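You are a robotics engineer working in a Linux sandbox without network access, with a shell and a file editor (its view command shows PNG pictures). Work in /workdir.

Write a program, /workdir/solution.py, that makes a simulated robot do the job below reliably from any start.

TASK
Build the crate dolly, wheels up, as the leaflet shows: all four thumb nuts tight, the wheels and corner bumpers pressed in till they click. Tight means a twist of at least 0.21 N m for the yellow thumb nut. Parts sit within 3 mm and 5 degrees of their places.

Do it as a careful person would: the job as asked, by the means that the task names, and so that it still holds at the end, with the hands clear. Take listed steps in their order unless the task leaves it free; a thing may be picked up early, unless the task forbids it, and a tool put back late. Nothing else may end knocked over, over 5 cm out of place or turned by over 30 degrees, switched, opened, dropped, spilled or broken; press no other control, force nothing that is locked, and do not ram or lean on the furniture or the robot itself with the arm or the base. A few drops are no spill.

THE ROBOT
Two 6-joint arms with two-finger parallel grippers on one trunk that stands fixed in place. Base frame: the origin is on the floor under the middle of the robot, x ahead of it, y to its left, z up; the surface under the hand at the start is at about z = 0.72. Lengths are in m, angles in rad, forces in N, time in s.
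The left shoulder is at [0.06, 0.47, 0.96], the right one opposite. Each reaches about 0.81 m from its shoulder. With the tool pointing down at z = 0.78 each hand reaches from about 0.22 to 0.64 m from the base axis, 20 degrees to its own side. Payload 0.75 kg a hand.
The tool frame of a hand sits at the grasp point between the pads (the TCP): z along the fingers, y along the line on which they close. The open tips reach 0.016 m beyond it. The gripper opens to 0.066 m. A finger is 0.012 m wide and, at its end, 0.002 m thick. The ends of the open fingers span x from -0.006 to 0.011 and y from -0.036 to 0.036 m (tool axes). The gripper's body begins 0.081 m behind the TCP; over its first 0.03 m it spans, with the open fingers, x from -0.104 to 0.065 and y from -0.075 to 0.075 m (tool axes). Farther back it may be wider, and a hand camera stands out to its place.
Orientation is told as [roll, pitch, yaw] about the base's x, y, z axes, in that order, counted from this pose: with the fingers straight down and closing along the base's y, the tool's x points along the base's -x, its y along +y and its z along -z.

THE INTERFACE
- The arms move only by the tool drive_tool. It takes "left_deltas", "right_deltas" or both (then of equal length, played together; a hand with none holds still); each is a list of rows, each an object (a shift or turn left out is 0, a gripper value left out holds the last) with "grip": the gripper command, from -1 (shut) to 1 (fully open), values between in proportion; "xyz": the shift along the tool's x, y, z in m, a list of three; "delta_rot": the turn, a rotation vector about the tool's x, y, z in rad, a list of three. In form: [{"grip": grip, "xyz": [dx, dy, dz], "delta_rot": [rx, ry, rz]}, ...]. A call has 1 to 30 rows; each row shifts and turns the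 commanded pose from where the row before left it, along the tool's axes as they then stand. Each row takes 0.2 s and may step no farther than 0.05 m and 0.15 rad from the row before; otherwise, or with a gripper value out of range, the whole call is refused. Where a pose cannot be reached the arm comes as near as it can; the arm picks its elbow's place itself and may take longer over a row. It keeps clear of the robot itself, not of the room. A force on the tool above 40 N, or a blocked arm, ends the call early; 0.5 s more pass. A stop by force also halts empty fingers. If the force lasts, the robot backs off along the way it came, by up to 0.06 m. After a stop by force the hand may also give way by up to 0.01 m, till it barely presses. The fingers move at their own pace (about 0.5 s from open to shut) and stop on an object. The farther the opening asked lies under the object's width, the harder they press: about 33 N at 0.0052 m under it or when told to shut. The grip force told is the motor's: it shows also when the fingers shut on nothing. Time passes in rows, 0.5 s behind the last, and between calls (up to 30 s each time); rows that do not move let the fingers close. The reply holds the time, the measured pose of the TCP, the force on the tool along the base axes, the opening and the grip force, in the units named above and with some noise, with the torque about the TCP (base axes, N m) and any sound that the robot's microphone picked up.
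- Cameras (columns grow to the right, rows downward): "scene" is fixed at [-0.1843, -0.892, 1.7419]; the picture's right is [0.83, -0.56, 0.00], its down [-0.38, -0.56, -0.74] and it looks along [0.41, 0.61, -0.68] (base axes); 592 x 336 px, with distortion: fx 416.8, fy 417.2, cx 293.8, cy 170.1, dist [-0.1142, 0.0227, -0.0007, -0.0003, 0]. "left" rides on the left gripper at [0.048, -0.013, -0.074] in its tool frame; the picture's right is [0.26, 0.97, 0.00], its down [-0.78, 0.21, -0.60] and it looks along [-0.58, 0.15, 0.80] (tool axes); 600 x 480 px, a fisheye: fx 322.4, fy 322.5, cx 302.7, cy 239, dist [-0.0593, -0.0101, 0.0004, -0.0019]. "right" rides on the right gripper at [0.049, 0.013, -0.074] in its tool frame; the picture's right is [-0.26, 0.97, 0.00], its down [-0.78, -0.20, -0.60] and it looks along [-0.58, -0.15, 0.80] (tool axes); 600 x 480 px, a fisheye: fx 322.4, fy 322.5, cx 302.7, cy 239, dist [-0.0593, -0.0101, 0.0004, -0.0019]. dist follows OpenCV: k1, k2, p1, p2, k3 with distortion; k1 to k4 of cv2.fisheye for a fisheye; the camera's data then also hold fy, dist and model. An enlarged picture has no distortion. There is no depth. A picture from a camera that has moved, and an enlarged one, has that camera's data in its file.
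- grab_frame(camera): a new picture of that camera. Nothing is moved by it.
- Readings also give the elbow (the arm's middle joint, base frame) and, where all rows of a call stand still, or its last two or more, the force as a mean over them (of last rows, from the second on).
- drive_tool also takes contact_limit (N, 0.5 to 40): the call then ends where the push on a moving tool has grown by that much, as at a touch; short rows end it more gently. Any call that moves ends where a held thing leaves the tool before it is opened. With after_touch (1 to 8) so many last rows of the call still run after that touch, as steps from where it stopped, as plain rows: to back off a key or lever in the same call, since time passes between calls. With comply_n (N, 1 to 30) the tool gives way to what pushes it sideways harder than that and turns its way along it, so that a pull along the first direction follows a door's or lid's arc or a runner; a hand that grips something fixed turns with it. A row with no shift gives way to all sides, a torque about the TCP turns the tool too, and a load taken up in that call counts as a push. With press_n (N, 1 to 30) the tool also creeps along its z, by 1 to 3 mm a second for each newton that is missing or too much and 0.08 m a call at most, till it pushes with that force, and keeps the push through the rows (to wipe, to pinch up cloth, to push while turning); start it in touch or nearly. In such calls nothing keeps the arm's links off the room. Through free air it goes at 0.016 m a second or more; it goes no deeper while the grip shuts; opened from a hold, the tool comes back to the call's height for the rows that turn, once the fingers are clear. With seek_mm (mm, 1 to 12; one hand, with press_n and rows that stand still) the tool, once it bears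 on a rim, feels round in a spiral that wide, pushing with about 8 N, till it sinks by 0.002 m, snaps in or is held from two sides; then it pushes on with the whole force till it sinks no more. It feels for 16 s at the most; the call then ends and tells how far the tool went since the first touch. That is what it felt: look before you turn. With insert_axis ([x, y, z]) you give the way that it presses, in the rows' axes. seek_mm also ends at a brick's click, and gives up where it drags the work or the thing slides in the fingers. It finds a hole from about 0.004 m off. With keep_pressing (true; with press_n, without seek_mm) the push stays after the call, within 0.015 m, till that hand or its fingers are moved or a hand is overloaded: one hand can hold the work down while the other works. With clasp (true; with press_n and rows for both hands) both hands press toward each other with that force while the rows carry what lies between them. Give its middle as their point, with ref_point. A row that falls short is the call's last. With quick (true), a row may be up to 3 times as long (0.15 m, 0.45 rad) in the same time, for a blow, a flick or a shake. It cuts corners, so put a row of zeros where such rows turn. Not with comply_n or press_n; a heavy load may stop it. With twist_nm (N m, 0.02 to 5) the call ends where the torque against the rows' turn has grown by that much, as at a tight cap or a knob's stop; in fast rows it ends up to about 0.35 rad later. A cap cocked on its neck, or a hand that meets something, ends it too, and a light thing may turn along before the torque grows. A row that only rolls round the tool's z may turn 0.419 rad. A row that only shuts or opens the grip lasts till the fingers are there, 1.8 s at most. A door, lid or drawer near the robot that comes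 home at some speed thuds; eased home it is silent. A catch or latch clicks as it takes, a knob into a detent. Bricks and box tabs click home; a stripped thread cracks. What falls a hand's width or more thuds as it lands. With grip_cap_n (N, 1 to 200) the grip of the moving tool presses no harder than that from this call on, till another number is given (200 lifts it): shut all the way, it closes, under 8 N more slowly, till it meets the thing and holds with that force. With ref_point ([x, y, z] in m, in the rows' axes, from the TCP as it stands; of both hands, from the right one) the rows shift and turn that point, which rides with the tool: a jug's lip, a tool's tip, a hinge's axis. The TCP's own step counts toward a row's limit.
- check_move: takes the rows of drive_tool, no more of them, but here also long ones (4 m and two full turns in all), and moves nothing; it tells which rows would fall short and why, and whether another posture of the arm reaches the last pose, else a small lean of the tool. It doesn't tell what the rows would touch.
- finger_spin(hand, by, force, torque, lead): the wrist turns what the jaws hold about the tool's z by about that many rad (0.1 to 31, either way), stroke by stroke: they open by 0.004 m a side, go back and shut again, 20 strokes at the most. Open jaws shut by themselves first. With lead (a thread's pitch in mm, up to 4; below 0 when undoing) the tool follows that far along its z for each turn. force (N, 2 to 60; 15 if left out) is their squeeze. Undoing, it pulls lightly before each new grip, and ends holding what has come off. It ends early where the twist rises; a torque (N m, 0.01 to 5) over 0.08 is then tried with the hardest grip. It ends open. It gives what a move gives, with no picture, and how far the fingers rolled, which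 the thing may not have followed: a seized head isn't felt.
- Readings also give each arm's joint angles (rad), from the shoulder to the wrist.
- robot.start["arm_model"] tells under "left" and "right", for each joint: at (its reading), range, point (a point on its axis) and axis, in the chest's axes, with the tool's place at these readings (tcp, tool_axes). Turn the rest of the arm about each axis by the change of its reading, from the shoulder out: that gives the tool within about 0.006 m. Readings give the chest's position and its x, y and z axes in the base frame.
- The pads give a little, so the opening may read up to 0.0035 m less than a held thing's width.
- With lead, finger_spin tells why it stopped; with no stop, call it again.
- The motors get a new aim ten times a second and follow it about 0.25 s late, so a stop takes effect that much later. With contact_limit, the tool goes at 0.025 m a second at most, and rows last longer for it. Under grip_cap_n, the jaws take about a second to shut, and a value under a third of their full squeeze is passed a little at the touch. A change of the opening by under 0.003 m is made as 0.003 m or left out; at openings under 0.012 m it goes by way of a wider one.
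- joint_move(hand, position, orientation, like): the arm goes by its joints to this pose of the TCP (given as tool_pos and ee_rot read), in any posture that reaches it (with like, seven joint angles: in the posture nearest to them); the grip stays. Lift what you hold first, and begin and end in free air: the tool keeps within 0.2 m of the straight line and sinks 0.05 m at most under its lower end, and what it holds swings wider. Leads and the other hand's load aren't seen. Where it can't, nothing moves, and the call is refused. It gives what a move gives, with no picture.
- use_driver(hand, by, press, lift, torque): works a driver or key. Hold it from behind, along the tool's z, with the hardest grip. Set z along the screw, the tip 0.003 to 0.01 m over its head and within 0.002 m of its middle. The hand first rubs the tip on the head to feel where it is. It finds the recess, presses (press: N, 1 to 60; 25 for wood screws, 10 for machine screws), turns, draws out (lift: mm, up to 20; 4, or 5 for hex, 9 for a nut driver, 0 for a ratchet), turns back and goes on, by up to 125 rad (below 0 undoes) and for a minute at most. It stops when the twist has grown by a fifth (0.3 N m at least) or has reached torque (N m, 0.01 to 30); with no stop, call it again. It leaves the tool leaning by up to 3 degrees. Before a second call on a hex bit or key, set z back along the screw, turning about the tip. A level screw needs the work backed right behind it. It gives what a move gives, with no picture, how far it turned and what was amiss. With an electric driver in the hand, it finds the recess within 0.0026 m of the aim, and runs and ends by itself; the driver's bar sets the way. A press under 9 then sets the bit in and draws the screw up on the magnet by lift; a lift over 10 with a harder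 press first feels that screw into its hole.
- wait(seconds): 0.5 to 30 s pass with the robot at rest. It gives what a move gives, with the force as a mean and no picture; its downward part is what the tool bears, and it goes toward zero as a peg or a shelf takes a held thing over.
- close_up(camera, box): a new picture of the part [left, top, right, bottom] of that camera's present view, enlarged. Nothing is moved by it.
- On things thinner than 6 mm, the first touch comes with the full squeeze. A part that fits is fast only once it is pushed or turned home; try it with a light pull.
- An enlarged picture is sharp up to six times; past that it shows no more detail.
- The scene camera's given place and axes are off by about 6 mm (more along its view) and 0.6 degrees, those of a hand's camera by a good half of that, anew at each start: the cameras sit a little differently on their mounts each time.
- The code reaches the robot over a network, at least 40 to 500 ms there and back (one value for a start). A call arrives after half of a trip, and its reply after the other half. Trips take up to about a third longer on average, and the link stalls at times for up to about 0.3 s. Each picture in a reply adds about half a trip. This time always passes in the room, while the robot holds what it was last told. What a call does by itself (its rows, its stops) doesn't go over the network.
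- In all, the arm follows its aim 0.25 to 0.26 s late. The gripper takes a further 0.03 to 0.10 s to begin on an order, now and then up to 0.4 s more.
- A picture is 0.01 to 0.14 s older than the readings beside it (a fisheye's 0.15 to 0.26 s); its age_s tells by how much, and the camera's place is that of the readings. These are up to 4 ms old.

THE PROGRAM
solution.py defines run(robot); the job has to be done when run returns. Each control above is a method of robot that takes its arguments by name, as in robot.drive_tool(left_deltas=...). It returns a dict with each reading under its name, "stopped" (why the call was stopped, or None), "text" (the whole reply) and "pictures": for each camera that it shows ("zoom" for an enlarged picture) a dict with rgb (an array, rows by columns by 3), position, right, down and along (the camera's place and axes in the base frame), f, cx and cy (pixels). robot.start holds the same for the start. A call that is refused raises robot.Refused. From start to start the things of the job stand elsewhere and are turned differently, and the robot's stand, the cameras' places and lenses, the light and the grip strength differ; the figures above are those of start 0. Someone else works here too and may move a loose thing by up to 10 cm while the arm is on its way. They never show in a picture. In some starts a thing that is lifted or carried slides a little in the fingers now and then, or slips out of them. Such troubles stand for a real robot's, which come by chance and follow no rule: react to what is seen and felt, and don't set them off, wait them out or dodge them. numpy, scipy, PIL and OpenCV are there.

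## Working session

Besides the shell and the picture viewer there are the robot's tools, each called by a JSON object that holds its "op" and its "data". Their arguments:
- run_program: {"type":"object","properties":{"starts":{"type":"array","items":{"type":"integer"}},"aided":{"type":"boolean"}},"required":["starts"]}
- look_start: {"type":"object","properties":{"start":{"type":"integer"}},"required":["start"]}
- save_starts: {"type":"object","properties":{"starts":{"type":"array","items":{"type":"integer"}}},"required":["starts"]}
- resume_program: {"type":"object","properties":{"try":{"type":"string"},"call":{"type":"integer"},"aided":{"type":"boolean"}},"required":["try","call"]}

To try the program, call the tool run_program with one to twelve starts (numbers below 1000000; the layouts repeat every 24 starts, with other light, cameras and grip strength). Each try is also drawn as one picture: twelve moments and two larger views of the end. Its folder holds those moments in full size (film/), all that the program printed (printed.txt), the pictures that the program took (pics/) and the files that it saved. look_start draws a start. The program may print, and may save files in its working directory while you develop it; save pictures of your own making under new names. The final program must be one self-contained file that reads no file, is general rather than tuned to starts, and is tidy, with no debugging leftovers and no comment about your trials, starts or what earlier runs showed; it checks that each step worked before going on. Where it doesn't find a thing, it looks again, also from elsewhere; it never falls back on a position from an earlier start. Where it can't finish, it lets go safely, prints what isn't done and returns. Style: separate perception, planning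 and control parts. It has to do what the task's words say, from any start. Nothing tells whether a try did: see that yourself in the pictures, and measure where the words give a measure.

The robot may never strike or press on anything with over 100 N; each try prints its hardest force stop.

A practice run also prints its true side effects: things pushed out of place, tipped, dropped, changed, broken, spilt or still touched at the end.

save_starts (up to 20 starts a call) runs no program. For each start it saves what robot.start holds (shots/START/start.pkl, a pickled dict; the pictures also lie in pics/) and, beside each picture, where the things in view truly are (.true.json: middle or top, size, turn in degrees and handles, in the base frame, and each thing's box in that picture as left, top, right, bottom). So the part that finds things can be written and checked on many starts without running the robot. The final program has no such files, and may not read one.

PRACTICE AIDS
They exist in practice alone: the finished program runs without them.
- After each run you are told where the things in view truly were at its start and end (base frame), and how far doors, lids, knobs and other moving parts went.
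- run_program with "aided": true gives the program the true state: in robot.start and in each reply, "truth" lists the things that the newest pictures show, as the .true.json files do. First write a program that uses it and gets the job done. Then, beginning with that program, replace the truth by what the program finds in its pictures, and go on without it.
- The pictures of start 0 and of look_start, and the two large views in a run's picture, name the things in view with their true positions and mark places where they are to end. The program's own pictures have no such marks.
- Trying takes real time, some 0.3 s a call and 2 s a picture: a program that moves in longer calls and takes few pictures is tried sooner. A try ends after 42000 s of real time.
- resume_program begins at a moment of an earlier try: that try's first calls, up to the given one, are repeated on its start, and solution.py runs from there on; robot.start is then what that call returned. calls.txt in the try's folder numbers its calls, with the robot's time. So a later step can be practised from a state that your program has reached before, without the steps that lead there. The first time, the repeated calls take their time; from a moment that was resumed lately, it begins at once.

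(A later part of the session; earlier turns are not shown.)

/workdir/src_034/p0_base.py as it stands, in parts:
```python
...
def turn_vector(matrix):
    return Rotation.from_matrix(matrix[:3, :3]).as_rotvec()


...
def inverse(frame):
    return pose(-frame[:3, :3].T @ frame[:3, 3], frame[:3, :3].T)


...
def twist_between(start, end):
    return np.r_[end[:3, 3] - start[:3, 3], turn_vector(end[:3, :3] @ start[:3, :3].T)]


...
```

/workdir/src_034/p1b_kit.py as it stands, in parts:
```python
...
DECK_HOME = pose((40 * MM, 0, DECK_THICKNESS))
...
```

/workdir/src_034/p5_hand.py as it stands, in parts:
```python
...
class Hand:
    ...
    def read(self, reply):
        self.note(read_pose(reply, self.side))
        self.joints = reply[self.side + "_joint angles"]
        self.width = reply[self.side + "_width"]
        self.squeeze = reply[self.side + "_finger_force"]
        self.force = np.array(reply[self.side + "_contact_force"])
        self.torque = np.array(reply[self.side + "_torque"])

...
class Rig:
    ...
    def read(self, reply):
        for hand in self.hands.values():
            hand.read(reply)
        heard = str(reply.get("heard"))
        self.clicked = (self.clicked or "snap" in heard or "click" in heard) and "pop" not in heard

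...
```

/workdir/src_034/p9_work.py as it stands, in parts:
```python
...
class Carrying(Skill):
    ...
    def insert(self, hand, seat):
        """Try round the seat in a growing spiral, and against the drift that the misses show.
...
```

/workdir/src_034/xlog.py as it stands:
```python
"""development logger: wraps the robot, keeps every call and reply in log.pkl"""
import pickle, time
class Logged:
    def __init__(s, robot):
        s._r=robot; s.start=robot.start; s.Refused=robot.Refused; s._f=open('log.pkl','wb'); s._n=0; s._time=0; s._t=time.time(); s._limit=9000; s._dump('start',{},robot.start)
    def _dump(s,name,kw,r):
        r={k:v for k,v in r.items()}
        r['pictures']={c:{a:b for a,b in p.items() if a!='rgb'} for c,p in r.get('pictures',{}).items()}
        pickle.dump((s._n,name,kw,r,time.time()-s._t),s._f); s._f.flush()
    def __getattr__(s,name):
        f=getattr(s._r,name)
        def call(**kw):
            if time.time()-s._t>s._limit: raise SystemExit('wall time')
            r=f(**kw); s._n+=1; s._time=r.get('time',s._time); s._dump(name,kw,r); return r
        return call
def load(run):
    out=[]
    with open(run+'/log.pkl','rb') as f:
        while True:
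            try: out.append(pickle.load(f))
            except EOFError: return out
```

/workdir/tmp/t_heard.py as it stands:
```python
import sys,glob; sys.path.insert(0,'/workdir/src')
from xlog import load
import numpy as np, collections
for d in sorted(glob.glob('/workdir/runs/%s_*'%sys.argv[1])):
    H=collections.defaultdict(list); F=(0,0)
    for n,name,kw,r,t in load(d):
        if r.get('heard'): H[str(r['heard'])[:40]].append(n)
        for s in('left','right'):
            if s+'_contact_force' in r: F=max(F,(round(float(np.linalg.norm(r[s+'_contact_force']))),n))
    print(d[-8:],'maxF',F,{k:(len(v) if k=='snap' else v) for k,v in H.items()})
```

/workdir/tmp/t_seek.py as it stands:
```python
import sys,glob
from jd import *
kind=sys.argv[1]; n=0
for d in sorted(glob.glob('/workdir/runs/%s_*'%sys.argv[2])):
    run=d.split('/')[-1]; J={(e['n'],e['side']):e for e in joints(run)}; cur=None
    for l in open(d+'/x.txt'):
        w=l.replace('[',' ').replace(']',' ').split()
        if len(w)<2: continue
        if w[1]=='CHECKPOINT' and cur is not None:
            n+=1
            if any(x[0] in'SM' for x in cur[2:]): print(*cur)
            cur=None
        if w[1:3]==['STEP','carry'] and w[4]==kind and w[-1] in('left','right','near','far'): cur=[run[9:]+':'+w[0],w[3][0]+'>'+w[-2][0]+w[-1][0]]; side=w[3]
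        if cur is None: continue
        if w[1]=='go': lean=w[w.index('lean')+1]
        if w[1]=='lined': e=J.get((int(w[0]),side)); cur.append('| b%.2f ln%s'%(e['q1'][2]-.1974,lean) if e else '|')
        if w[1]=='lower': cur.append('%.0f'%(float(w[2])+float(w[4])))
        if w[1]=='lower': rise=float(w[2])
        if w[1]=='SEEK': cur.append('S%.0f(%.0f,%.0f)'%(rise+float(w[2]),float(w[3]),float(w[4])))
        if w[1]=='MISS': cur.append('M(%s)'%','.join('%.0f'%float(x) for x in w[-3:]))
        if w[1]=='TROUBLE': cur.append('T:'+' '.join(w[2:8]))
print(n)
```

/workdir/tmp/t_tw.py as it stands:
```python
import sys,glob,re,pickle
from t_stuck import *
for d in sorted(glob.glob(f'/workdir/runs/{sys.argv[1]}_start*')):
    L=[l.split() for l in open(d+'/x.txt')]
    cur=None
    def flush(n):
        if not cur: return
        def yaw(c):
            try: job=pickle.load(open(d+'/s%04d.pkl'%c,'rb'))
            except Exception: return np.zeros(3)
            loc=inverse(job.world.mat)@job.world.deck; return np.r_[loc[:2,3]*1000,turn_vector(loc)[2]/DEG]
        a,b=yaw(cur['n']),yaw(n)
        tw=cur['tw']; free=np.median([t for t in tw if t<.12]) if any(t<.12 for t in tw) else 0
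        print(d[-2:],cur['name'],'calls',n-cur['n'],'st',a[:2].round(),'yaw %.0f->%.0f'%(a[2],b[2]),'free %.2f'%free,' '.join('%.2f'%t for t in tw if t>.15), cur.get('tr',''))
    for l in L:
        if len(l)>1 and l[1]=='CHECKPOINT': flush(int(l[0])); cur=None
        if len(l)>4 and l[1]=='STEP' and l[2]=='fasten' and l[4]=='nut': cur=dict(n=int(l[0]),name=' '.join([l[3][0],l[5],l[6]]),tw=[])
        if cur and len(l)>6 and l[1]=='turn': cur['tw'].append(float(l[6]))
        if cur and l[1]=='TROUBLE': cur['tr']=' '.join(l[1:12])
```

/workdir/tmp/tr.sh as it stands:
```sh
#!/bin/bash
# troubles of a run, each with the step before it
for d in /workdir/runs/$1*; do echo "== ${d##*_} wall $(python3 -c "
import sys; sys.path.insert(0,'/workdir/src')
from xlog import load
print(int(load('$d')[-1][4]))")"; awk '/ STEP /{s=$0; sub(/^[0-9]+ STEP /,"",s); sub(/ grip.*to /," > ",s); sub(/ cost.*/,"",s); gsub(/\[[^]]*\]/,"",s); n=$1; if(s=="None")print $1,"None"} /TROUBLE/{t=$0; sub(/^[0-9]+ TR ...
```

```bash
cd /workdir/tmp; bash tr.sh 034 2>/dev/null | head -90; python3 t_heard.py 034; python3 t_tw.py 034; python3 t_seek.py bumper 034
```

```text
== start130 wall 3846
323-431 fasten right nut near left | the deck is not where it was 
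929-941 carry right wheel  > far right | S:the held thing left the tool; the comman
941 SEARCH wheel 0
== start131 wall 4158
== start132 wall 3955
36 SEARCH wheel 0
874-878 carry left wheel  > far left | the wheel lies otherwise than it seemed 
== start133 wall 3976
149-164 carry left fork  > near left | S:the held thing left the tool; the comman
164 SEARCH fork 0
== start134 wall 5096
36 SEARCH nut 0
140-154 carry left brace  > far | S:the held thing left the tool; the comman
154 SEARCH brace 0
190-203 carry left fork  > far left | S:the held thing left the tool; the comman
203 SEARCH fork 0
302-313 carry right fork  > near right | S:the held thing left the tool; the comman
313 SEARCH fork 0
1124-1141 carry right wheel  > near right | S:the held thing left the tool; the comman
1141 SEARCH wheel 0
1318-1348 Shift(station=(0.04, 0.0), pitch=8) | S:the held thing left the tool; the comman
== start135 wall 3427
298-425 fasten right nut far right | the far right nut does not run home 
== start136 wall 3913
896-923 carry right wheel  > near right | the wheel has slid too far in the hand 
931-957 carry left wheel  > far left | the wheel has slid too far in the hand 
== start137 wall 4569
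733-737 carry right nut  > near right | the nut is no longer there 
737 SEARCH nut 0
893-897 carry right wheel  > far right | the wheel lies otherwise than it seemed 
== start138 wall 4427
36 SEARCH fork 0
168-179 carry left brace  > far | something is in the way of the hand 
179-188 carry left brace  > far | something is in the way of the hand 
188-199 carry left brace  > far | something is in the way of the hand 
199-201 carry left brace  > far | the brace is no longer there 
201 SEARCH brace 0
204 None
206-223 carry left brace  > far | the brace has slid too far in the hand 
265-268 carry left fork  > far left | the fork is no longer there 
268 SEARCH fork 0
870-936 fasten right nut far right | the deck has crept out of reach 
936 None
936 None
1276-1282 carry right bumper  > far right | the bumper lies otherwise than it seemed 
== start139 wall 4155
141-146 carry right fork  > far right | the fork is no longer there 
146 SEARCH fork 0
764-819 fasten left nut far left | the deck has crept out of reach 
== start140 wall 3882
== start141 wall 4467
195-199 carry left fork  > far left | the fork is no longer there 
199 SEARCH fork 0
start130 maxF (26, 1324) {'snap': 8}
start131 maxF (27, 993) {'snap': 8}
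start132 maxF (23, 1173) {'snap': 8}
start133 maxF (25, 62) {'snap': 8}
start134 maxF (28, 177) {'snap': 8}
start135 maxF (26, 1033) {'snap': 8}
start136 maxF (24, 475) {'snap': 8}
start137 maxF (22, 1008) {'snap': 8}
start138 maxF (28, 1310) {'snap': 8}
start139 maxF (25, 1171) {'snap': 8}
start140 maxF (28, 982) {'snap': 8}
start141 maxF (27, 1071) {'snap': 8}
30 r near left calls 108 st [-90.  19.] yaw 0->-12 free 0.03 0.20 0.19 0.44 TROUBLE the deck is not where it was
30 r near left calls 19 st [-101.   17.] yaw -15->-15 free 0.10 0.42 
30 r far right calls 109 st [-100.   17.] yaw -15->-14 free 0.04 0.16 0.19 0.45 0.50 
30 r near right calls 123 st [-99.  17.] yaw -15->-14 free 0.07 0.20 0.37 0.50 
30 r far left calls 96 st [-93. -57.] yaw 0->-1 free 0.06 0.24 0.32 0.41 0.36 0.43 
31 r near right calls 114 st [41.  2.] yaw 0->0 free 0.03 0.21 0.21 0.31 0.43 0.40 0.47 
31 l near left calls 137 st [42. -0.] yaw -0->-0 free 0.05 0.17 0.39 0.34 0.41 0.44 0.53 
31 r far right calls 105 st [-51.  34.] yaw 0->2 free 0.04 0.21 0.29 0.32 0.37 0.37 0.42 0.56 
31 l far left calls 109 st [-46.  35.] yaw 2->2 free 0.04 0.34 0.17 0.30 0.40 0.47 0.49 
32 l far left calls 101 st [-91. -23.] yaw -0->-1 free 0.04 0.19 0.37 0.43 0.48 
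32 r far right calls 101 st [-91. -20.] yaw -1->0 free 0.04 0.31 0.35 0.35 0.18 0.39 0.41 0.50 
32 r near right calls 105 st [-87. -22.] yaw -0->-0 free 0.03 0.21 0.25 0.31 0.34 0.20 0.34 0.45 0.49 
32 l near left calls 103 st [-82. -22.] yaw -1->-1 free 0.03 0.33 0.38 0.49 
33 r far right calls 105 st [-96.  22.] yaw -0->-1 free 0.04 0.16 0.30 0.39 0.42 0.55 
33 r far left calls 101 st [-97.  22.] yaw -1->-0 free 0.06 0.18 0.47 0.52 
33 l near left calls 115 st [-95.  24.] yaw 0->-0 free 0.03 0.34 0.42 0.54 
33 r near right calls 107 st [-94.  24.] yaw -0->-0 free 0.00 0.19 0.45 0.37 0.51 
34 l far left calls 116 st [-93.  23.] yaw -0->-0 free 0.02 0.21 0.27 0.31 0.33 0.35 0.31 0.31 0.35 0.41 0.40 0.50 
34 l near left calls 102 st [-90.  24.] yaw -0->-1 free 0.03 0.23 0.30 0.31 0.31 0.41 0.41 0.36 0.39 
34 r near right calls 111 st [-90.  20.] yaw -1->-0 free 0.06 0.19 0.19 0.47 0.61 
34 r far right calls 106 st [-136.  -33.] yaw -1->-0 free 0.04 0.29 0.36 0.20 0.40 0.46 0.42 
35 r far right calls 127 st [-90. -20.] yaw 0->2 free 0.03 0.26 0.21 0.24 0.19 0.19 0.28 0.20 0.30 0.39 0.23 0.41 0.36 0.26 0.17 0.19 0.35 0.20 0.21 0.33 0.33 TROUBLE the far right nut does not run home
35 r far right calls 26 st [-83. -18.] yaw 2->2 free 0.00 0.58 
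35 l far left calls 101 st [-81. -20.] yaw 2->1 free 0.05 0.32 0.39 0.44 0.46 
35 r near right calls 118 st [-79. -17.] yaw 1->2 free 0.04 0.24 0.23 0.37 0.35 0.38 0.21 0.19 0.55 
35 l near left calls 112 st [-73. -14.] yaw 2->1 free 0.04 0.17 0.33 0.30 0.40 0.37 0.48 
36 r far right calls 109 st [-92. -22.] yaw 0->-0 free 0.05 0.20 0.29 0.31 0.36 0.36 0.44 0.49 
36 l far left calls 110 st [-89. -24.] yaw -0->-1 free 0.04 0.28 0.20 0.26 0.36 0.42 0.50 
36 r near right calls 99 st [-91. -22.] yaw -0->-1 free 0.03 0.35 0.39 0.47 0.32 0.26 0.25 0.24 0.42 
36 l near left calls 109 st [-91. -22.] yaw -1->-1 free 0.03 0.16 0.27 0.19 0.52 
37 l far left calls 110 st [-49.  29.] yaw 0->1 free 0.04 0.25 0.30 0.31 0.35 0.21 0.28 0.38 0.44 0.50 
37 r far right calls 112 st [-47.  29.] yaw 1->0 free 0.05 0.17 0.18 0.27 0.23 0.17 0.39 0.44 0.48 
37 l near left calls 120 st [-48.  28.] yaw -0->0 free 0.06 0.25 0.34 0.30 0.48 
37 r near right calls 107 st [-45.  31.] yaw 0->-0 free 0.05 0.17 0.26 0.34 0.31 0.48 0.44 
38 l far left calls 106 st [-91. -12.] yaw -0->-2 free 0.03 0.20 0.37 0.30 0.39 0.40 0.44 
38 r near right calls 100 st [-87. -17.] yaw -2->-1 free 0.05 0.27 0.31 0.37 0.37 0.16 0.37 0.45 
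38 l near left calls 96 st [-82. -18.] yaw -1->-2 free 0.06 0.17 0.40 0.39 0.42 0.57 
38 r far right calls 66 st [-136.  -54.] yaw 1->2 free 0.06  TROUBLE the deck has crept out of reach
38 l far right calls 52 st [-134.   53.] yaw -1->-4 free 0.05 0.22 0.25 0.32 0.38 0.34 0.36 0.51 
39 r far right calls 114 st [-91.  -0.] yaw -0->0 free 0.04 0.23 0.28 0.31 0.39 0.32 0.43 0.51 
39 l near left calls 127 st [-89.  -0.] yaw 0->-1 free 0.03 0.16 0.29 0.30 0.43 0.36 0.36 0.27 0.20 0.31 0.48 
39 r near right calls 118 st [-83.  -4.] yaw -1->-0 free 0.07 0.18 0.39 0.22 0.37 0.40 0.50 
39 l far left calls 55 st [-134.   56.] yaw -1->-3 free 0.00  TROUBLE the deck has crept out of reach
39 r far left calls 59 st [-135.  -56.] yaw -0->-2 free 0.05 0.20 0.22 0.26 0.35 0.39 0.42 0.44 
40 r near right calls 112 st [41. -0.] yaw -0->0 free 0.04 0.29 0.33 0.38 0.40 0.51 
40 l near left calls 111 st [42. -2.] yaw -0->0 free 0.07 0.23 0.23 0.28 0.34 0.41 0.49 
40 l far left calls 104 st [-48. -10.] yaw -0->-1 free 0.04 0.16 0.18 0.37 0.40 0.50 
40 r far right calls 99 st [-47.  -6.] yaw -1->-1 free 0.03 0.18 0.20 0.25 0.31 0.42 0.50 
41 r far right calls 119 st [-95.  14.] yaw 0->0 free 0.06 0.18 0.33 0.37 0.44 0.49 
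41 l far left calls 114 st [-92.  12.] yaw -0->-1 free 0.04 0.19 0.33 0.23 0.32 0.43 0.49 
41 r near right calls 111 st [-84.  10.] yaw -1->-1 free 0.07 0.20 0.41 0.25 0.50 
41 l near left calls 102 st [-83.  10.] yaw -1->-3 free 0.01 0.34 0.41 0.46 0.49 
131:1091 r>fr | b0.92 ln2 15 S15(2,2) M(-2,2,13) | b0.87 ln2 11 S2(2,-1)
132:955 r>fr | b0.86 ln2 15 S15(1,1) M(-6,-1,14) | b0.81 ln2 14 S3(-2,-4)
132:1005 l>fl | b0.87 ln3 13 S13(3,-2) M(-2,-1,13) | b0.84 ln3 9 4 1
132:1116 r>nr | b1.64 ln31 13 S13(2,2) M(1,2,14) | b1.65 ln31 13 S13(1,1) M(0,3,14) | b1.66 ln31 7 3 1
133:1111 l>nl | b1.23 ln8 12 S1(0,0)
134:1230 l>fl | b0.73 ln24 14 S14(4,-2) M(6,-3,14) | b0.89 ln24 12 S1(-1,2)
134:1272 r>fr | b0.62 ln24 13 S3(1,-0)
134:1410 r>nr | b1.29 ln45 12 S7(0,3) 7 S7(1,1) M(-1,3,8) | b1.26 ln45 10 4 3
135:1173 l>nl | b1.58 ln45 13 S13(2,-2) M(3,2,12) | b1.58 ln45 10 4 1
137:1044 l>fl | b0.92 ln2 14 S15(1,-0) M(-1,-1,13) | b0.94 ln2 8 3 2
137:1089 r>fr | b0.94 ln2 14 S2(1,-1)
138:1235 l>fl | b0.69 ln10 12 S1(-6,2)
138:1383 r>nr | b1.27 ln24 12 S2(-1,0)
139:1135 l>fl | b0.71 ln30 12 S3(2,-1)
139:1233 r>nr | b1.64 ln24 12 S1(-0,0)
140:997 l>fl | b0.97 ln2 11 S1(1,1)
141:1040 l>fl | b0.67 ln2 11 S1(-0,-0)
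141:1073 r>fr | b1.03 ln3 13 S2(-2,-2)
141:1185 r>nr | b1.67 ln16 14 S14(2,2) M(2,0,15) | b1.71 ln16 13 S6(-1,1)
49
```

```bash
cd /workdir; ls runs/026_start112 | grep -v "^o0\|^s0" ; ls runs/026_start112/film
```

```text
calls.txt
film
film.png
jd.pkl
log.pkl
o1044_nut4.jpg
o1044_wheel5.jpg
o1044_wheel6.jpg
o1046_wheel7.jpg
o1046_wheel8.jpg
o1049_wheel9.jpg
o1051_bumper0.jpg
o1053_wheel1.jpg
o1053_wheel2.jpg
o1055_bumper4.jpg
o1055_wheel3.jpg
o1057_nut5.jpg
o1059_nut6.jpg
o1070_bumper8.jpg
o1070_bumper9.jpg
o1070_nut7.jpg
o1072_bumper0.jpg
o1072_bumper1.jpg
o1097_wheel2.jpg
o1097_wheel3.jpg
o1099_bumper6.jpg
o1099_nut5.jpg
o1099_wheel4.jpg
o1101_bumper8.jpg
o1101_nut7.jpg
o1108_wheel0.jpg
o1108_wheel9.jpg
o1110_nut2.jpg
o1110_nut3.jpg
o1110_wheel1.jpg
o1112_nut4.jpg
o1145_bumper7.jpg
o1145_nut6.jpg
o1145_wheel5.jpg
o1147_bumper2.jpg
o1147_nut1.jpg
o1147_nut8.jpg
o1147_wheel0.jpg
o1147_wheel9.jpg
o1149_wheel3.jpg
o1151_bumper4.jpg
o1159_bumper5.jpg
o1161_nut6.jpg
o1163_nut8.jpg
o1163_wheel7.jpg
o1165_nut1.jpg
o1165_wheel0.jpg
o1165_wheel9.jpg
o1167_bumper3.jpg
o1167_wheel2.jpg
o1169_bumper4.jpg
o1182_wheel5.jpg
o1196_nut6.jpg
o1208_bumper1.jpg
o1208_nut0.jpg
o1208_nut7.jpg
o1208_wheel8.jpg
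o1208_wheel9.jpg
o1210_bumper3.jpg
o1210_wheel2.jpg
o1212_bumper6.jpg
o1212_nut5.jpg
o1212_wheel4.jpg
o1219_bumper7.jpg
o1221_nut0.jpg
o1221_wheel8.jpg
o1221_wheel9.jpg
o1223_bumper2.jpg
o1223_wheel1.jpg
o1225_nut3.jpg
o1225_nut4.jpg
o1227_bumper5.jpg
o1227_nut6.jpg
o1227_nut7.jpg
o1229_nut8.jpg
o1231_nut0.jpg
o1231_wheel9.jpg
o1233_bumper1.jpg
o1262_nut2.jpg
o1264_bumper5.jpg
o1264_nut3.jpg
o1264_wheel4.jpg
o1266_wheel6.jpg
o1268_bumper8.jpg
o1268_nut7.jpg
o1270_nut9.jpg
o1277_bumper0.jpg
o1279_bumper2.jpg
o1279_wheel1.jpg
o1281_bumper5.jpg
o1281_wheel3.jpg
o1281_wheel4.jpg
o1283_nut7.jpg
o1283_nut8.jpg
o1283_wheel6.jpg
o1285_nut9.jpg
o1291_nut0.jpg
o1291_nut1.jpg
o1341_wheel2.jpg
o1343_bumper3.jpg
o1345_wheel4.jpg
o1345_wheel5.jpg
o1347_bumper7.jpg
o1347_wheel6.jpg
o1350_nut8.jpg
o1350_wheel0.jpg
o1350_wheel9.jpg
o1352_wheel1.jpg
o1352_wheel2.jpg
o1354_bumper4.jpg
o1354_bumper5.jpg
o1354_nut3.jpg
o1360_bumper6.jpg
o1360_bumper7.jpg
o1363_nut8.jpg
o1365_nut9.jpg
o1367_nut0.jpg
o1397_wheel1.jpg
o1397_wheel2.jpg
o1399_bumper5.jpg
o1399_nut4.jpg
o1399_wheel3.jpg
o1401_bumper7.jpg
o1401_nut6.jpg
o1408_wheel8.jpg
o1408_wheel9.jpg
o1410_nut1.jpg
o1410_wheel0.jpg
o1412_nut2.jpg
o1414_bumper3.jpg
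o1414_nut4.jpg
o1443_nut5.jpg
o1447_bumper8.jpg
o1447_nut7.jpg
o1447_wheel6.jpg
o1449_bumper3.jpg
o1449_nut2.jpg
o1449_nut9.jpg
o1449_wheel0.jpg
o1449_wheel1.jpg
o1451_wheel4.jpg
o1453_bumper5.jpg
o1461_bumper6.jpg
o1463_nut7.jpg
o1465_nut9.jpg
o1465_wheel8.jpg
o1467_nut2.jpg
o1467_wheel0.jpg
o1467_wheel1.jpg
o1469_bumper4.jpg
o1469_wheel3.jpg
o1471_bumper5.jpg
o1484_wheel6.jpg
o1498_nut7.jpg
o1508_bumper2.jpg
o1508_nut1.jpg
o1508_nut8.jpg
o1508_wheel0.jpg
o1508_wheel9.jpg
o1510_bumper4.jpg
o1510_wheel3.jpg
o1512_bumper6.jpg
o1512_nut5.jpg
o1514_bumper7.jpg
o1521_bumper8.jpg
o1523_nut1.jpg
o1523_wheel0.jpg
o1523_wheel9.jpg
o1525_bumper3.jpg
o1525_wheel2.jpg
o1527_nut4.jpg
o1527_nut5.jpg
o1529_nut7.jpg
o1529_wheel6.jpg
o1531_nut8.jpg
o1533_bumper9.jpg
o1562_nut0.jpg
o1564_bumper3.jpg
o1564_nut1.jpg
o1564_wheel2.jpg
o1566_wheel4.jpg
o1568_bumper6.jpg
o1568_nut5.jpg
o1570_nut7.jpg
o1574_bumper8.jpg
o1577_bumper9.jpg
o1579_bumper1.jpg
o1579_wheel0.jpg
o1581_bumper4.jpg
o1581_wheel2.jpg
o1581_wheel3.jpg
o1583_nut6.jpg
o1583_nut7.jpg
o1583_wheel5.jpg
o1587_nut8.jpg
o1587_nut9.jpg
o1635_wheel0.jpg
o1637_bumper1.jpg
o1639_wheel2.jpg
o1639_wheel3.jpg
o1641_bumper5.jpg
o1641_wheel4.jpg
o1644_nut6.jpg
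o1644_wheel7.jpg
o1644_wheel8.jpg
o1646_wheel0.jpg
o1646_wheel9.jpg
o1648_bumper2.jpg
o1648_bumper3.jpg
o1648_nut1.jpg
o1654_bumper4.jpg
o1654_bumper5.jpg
o1657_nut6.jpg
o1659_nut7.jpg
o1691_wheel8.jpg
o1691_wheel9.jpg
o1693_bumper2.jpg
o1693_nut1.jpg
o1693_wheel0.jpg
o1695_bumper4.jpg
o1695_nut3.jpg
o1700_wheel5.jpg
o1700_wheel6.jpg
o1702_nut8.jpg
o1702_wheel7.jpg
o1704_nut9.jpg
pics
printed.txt
s1003.pkl
s1074.pkl
s1112.pkl
s1118.pkl
s1124.pkl
s1129.pkl
s1135.pkl
s1169.pkl
s1239.pkl
s1305.pkl
s1373.pkl
s1414.pkl
s1420.pkl
s1426.pkl
s1431.pkl
s1437.pkl
s1471.pkl
s1539.pkl
s1599.pkl
s1667.pkl
s1704.pkl
s1708.pkl
solution.py
x.txt
00_0s.png
01_90s.png
02_210s.png
03_488s.png
04_800s.png
05_1101s.png
06_1512s.png
07_2015s.png
08_2407s.png
09_2964s.png
10_3265s.png
11_3744s.png
```

View /workdir/runs/034_start140/film.png

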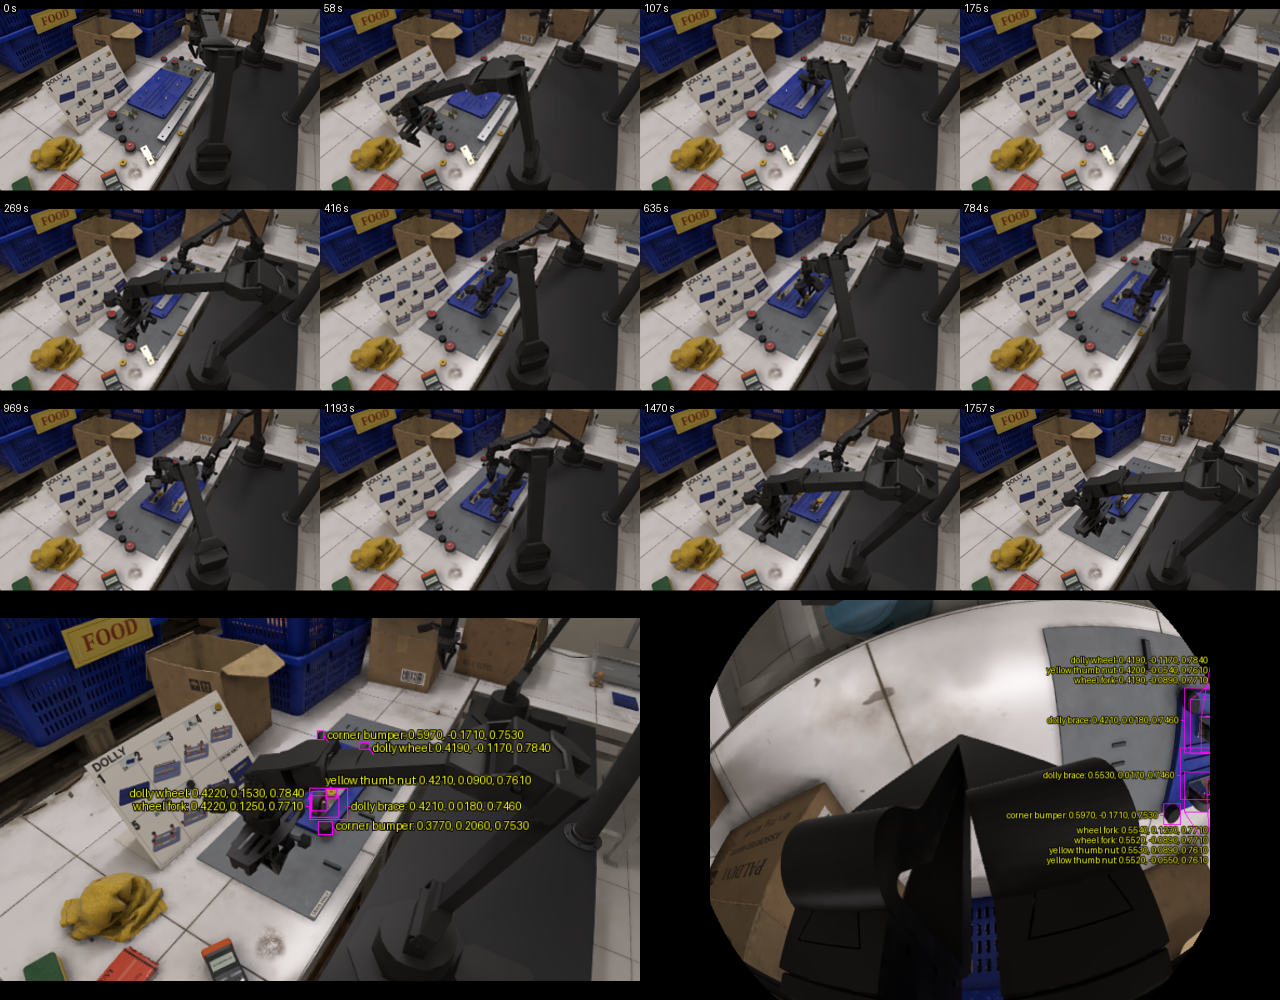

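```bash
cd /workdir/tmp; cat off.py; cat > t_home.py <<'EOF'
import sys,glob,pickle,os
sys.path.insert(0,'/workdir/src')
from p10_job import *
import p10_job
for d in sorted(glob.glob('/workdir/runs/%s_*'%sys.argv[1])):
    L=open(d+'/x.txt').read().split('\n')
    last=max(int(l.split()[0]) for l in L if 'STEP Shift' in l)
    steps={int(l.split()[0]):l.split()[2][0]+l.split()[4][0] for l in L if ' STEP ' in l and len(l.split())>4}
    out=[]
    for f in sorted(glob.glob(d+'/s*.pkl')):
        n=int(f[-8:-4])
        if n<=last: continue
        job=pickle.load(open(f,'rb'))
        t=twist_between(DECK_HOME,inverse(job.world.mat)@job.world.deck)*1000
        out.append('(%.1f %.1f %.0f) %s'%(t[0],t[1],t[5],steps.get(n,'')))
    m=job.world.mat
    print(d[-3:],'mat %.1f %.1f %.0f'%(m[0,3]*1000,m[1,3]*1000,turn_vector(m)[2]*1000),*out)
EOF
python3 t_home.py 034; python3 t_home.py 033; grep -n "DECK_HOME" ../src/p1b_kit.py
```

```text
import sys,glob,pickle,json,time
sys.path.insert(0,'/workdir/src'); sys.path.insert(0,'/workdir/tmp')
from p10_job import *
import devlog
from xlog import load
from dev import overlay
from mont import montage
from t_zoom import pics
from t_h23 import clean
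cv2.setNumThreads(1)
class Fake:
    def grab_frame(s,camera): return {'pictures':{camera:s.pic}}
def pic(f):
    p=json.load(open(f[:-4]+'.json')); p['rgb']=cv2.imread(f)[:,:,::-1].copy(); return p
def talk(on=True): devlog.S.f=sys.stdout if on else None
def upgrade(job):
    for p in job.world.parts: p.__dict__.setdefault('tumbled',False); p.__dict__.setdefault('jaws',.066); p.__dict__.setdefault('absences',0)
    job.world.__dict__.setdefault('dropped',set()); job.world.__dict__.setdefault('absent',[]); job.rig.__dict__.setdefault('clicked',False)
    job.planner.__dict__.setdefault('impasses',round(job.planner.__dict__.pop('slack',0)*1000)); job.planner.__dict__.setdefault('may_improvise',False)
    for h in job.rig.hands.values():
        if not hasattr(h,"drift"): h.drift=np.zeros(3); h.trim=np.zeros((2,6))
    job.sight.__dict__.setdefault("gains",{c:np.ones(3) for c in ("left","right","scene")})
    return job
def views(run,first,last,look=True):
    d='/workdir/runs/'+run; P=pics(run) if glob.glob(d+'/pics/*') else {}
    cks=[int(f[-8:-4]) for f in glob.glob(d+'/s[0-9]*.pkl')]
    k=max(c for c in cks if c<first); job=upgrade(pickle.load(open(d+'/s%04d.pkl'%k,'rb'))); job.rig.robot=r=Fake()
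    for n,name,kw,rep,t in load(d):
        if k<n<=last:
            if name=='grab_frame':
                if kw['camera']=='scene': continue
                r.pic=pic(P[n]) if P else dict(rep['pictures'][kw['camera']],rgb=clean(d,n))
                if r.pic['rgb'] is None: continue
                v=job.sight.look(job.rig.hands[kw['camera']])
                if n>=first: yield n,job,v
            elif 'left_width' in rep: job.rig.read(rep)
def at(run,call):
    return list(views(run,call,call))[-1][1:]
def over(view,kind,frame): return overlay(view,[Body(SHAPES[kind],frame)],())
def tilt(f): return angle_between(f[:3,2],EZ)/DEG
130 mat 538.2 -127.1 3 (1.5 -0.6 -0) cb (1.4 -0.2 -1) fb (1.5 0.3 -1) cb (1.2 -1.1 -0) fb
131 mat 450.7 -37.3 -16 (-1.2 -3.6 -5) cb (-1.8 -3.5 -6) fb (-1.3 -2.6 -4) cb (-2.6 -3.8 -7) fb
132 mat 495.4 22.0 3 (-0.8 0.2 -5) cb (-1.8 0.2 -8) fb (-1.5 -0.0 -7) cb (-0.9 2.3 -4) fb
133 mat 448.5 -127.5 5 (-0.7 1.1 3) cb (-0.6 0.8 2) fb (-0.6 1.0 2) cb (0.0 1.0 9)  (-2.4 1.1 -3) fb
134 mat 541.9 29.7 19 (1.1 -0.7 -1) cb (1.2 -0.9 1) fb (1.2 -1.1 0) cb (1.1 0.3 -2) fb
135 mat 495.9 20.9 3 (0.6 0.7 1) cb (0.4 0.5 -2) fb (0.2 1.0 -1) cb (1.1 1.5 4) fb
136 mat 491.7 21.5 2 (-0.7 -0.5 -5) cb (-0.7 -0.3 -5) fb (-0.7 -0.2 -5) cb (-0.9 -0.4 -5) fb
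137 mat 449.3 -29.9 3 (1.0 -0.3 -4) cb (0.4 -0.5 -6)  (1.3 -0.2 -6) fb (0.8 -0.3 -7) cb (0.2 -0.6 -8) fb
138 mat 547.6 72.9 7 (0.4 0.5 8) cb (-0.8 0.3 8) fb (-0.4 0.1 8) cb (-0.3 0.6 13) fb
139 mat 539.6 -78.8 4 (2.4 0.2 -4) cb (1.8 -0.1 -6) fb (1.9 -0.3 -6) cb (2.8 0.4 -1) fb
140 mat 442.6 20.9 4 (3.9 -2.1 -10) cb (2.5 -3.0 -15) fb (2.6 -3.1 -14) cb (2.9 -2.1 -8) fb
141 mat 483.9 -30.5 3 (0.6 0.9 7) cb (-0.7 0.3 4) fb (-0.5 0.1 5) cb (0.8 1.8 8) fb
112 mat 491.9 21.8 2 (0.8 0.1 13) cb (1.3 0.3 10) fb (1.2 0.8 13) cb (0.8 0.1 13) fb
115 mat 539.1 -78.6 3 (1.6 0.6 -4) cb (1.6 1.6 1)  (0.6 1.6 -1) cb (1.2 -0.6 -5)  (1.3 -0.6 -5) cb (1.8 0.7 -6) cb (1.0 0.9 -4)  (1.2 0.9 -5) cb (1.8 0.7 -6) fb (1.7 0.7 -7) cb (1.8 -0.9 -8) cb (2.1 0.5 -6) fb
120 mat 438.9 -29.8 1 (0.4 -0.6 -7) cb (-0.2 -0.7 -8) fb (-0.0 -0.9 -7) cb (0.4 -1.2 -10) fb
121 mat 442.6 -81.7 -6 (-1.4 1.7 -0) cb (-2.1 2.1 2) fb (-2.0 2.4 2) cb (-1.8 2.2 0) fb
122 mat 442.5 -25.3 6 (-0.9 -0.0 3) cb (-2.2 0.0 1) fb (-1.5 -0.1 3) cb (-1.7 0.2 5) fb
123 mat 492.6 19.1 -3 (-0.6 0.3 -1) cb (-0.7 0.5 2) fb (-0.7 0.2 1) cb (-0.7 0.3 -3) fb
124 mat 443.7 21.6 4 (1.0 -0.3 -3) cb (0.7 0.0 -2) fb (1.1 0.3 -4) cb (0.4 -0.5 -2) fb
125 mat 539.8 19.0 -4 (1.4 -2.3 -6) cb (1.1 -2.5 -5) fb (1.2 -2.7 -5) cb (1.3 -0.1 -1)  (0.8 -0.5 -1) cb (0.9 -2.4 -1) fb
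126 mat 499.0 -122.0 17 (1.0 -0.4 3) cb (0.6 -0.7 2) fb (1.0 -1.6 4) cb (0.5 -0.4 5) fb
127 mat 496.7 24.1 4 (-0.3 1.2 -7) cb (-0.5 1.3 -9)  (0.3 1.5 -4) fb (-0.4 1.0 -5) cb (-1.7 1.2 -9) fb
128 mat 492.8 -79.7 -3 (1.0 1.3 -6) cb (-0.3 1.0 -8) fb (-0.1 0.9 -8) cb (0.3 1.8 -6) fb
129 mat 444.8 -31.5 2 (1.6 -0.0 0) cb (0.2 -0.4 0) fb (1.0 -0.8 3) cb (0.0 -0.1 2) fb
178:DECK_HOME = pose((40 * MM, 0, DECK_THICKNESS))
```

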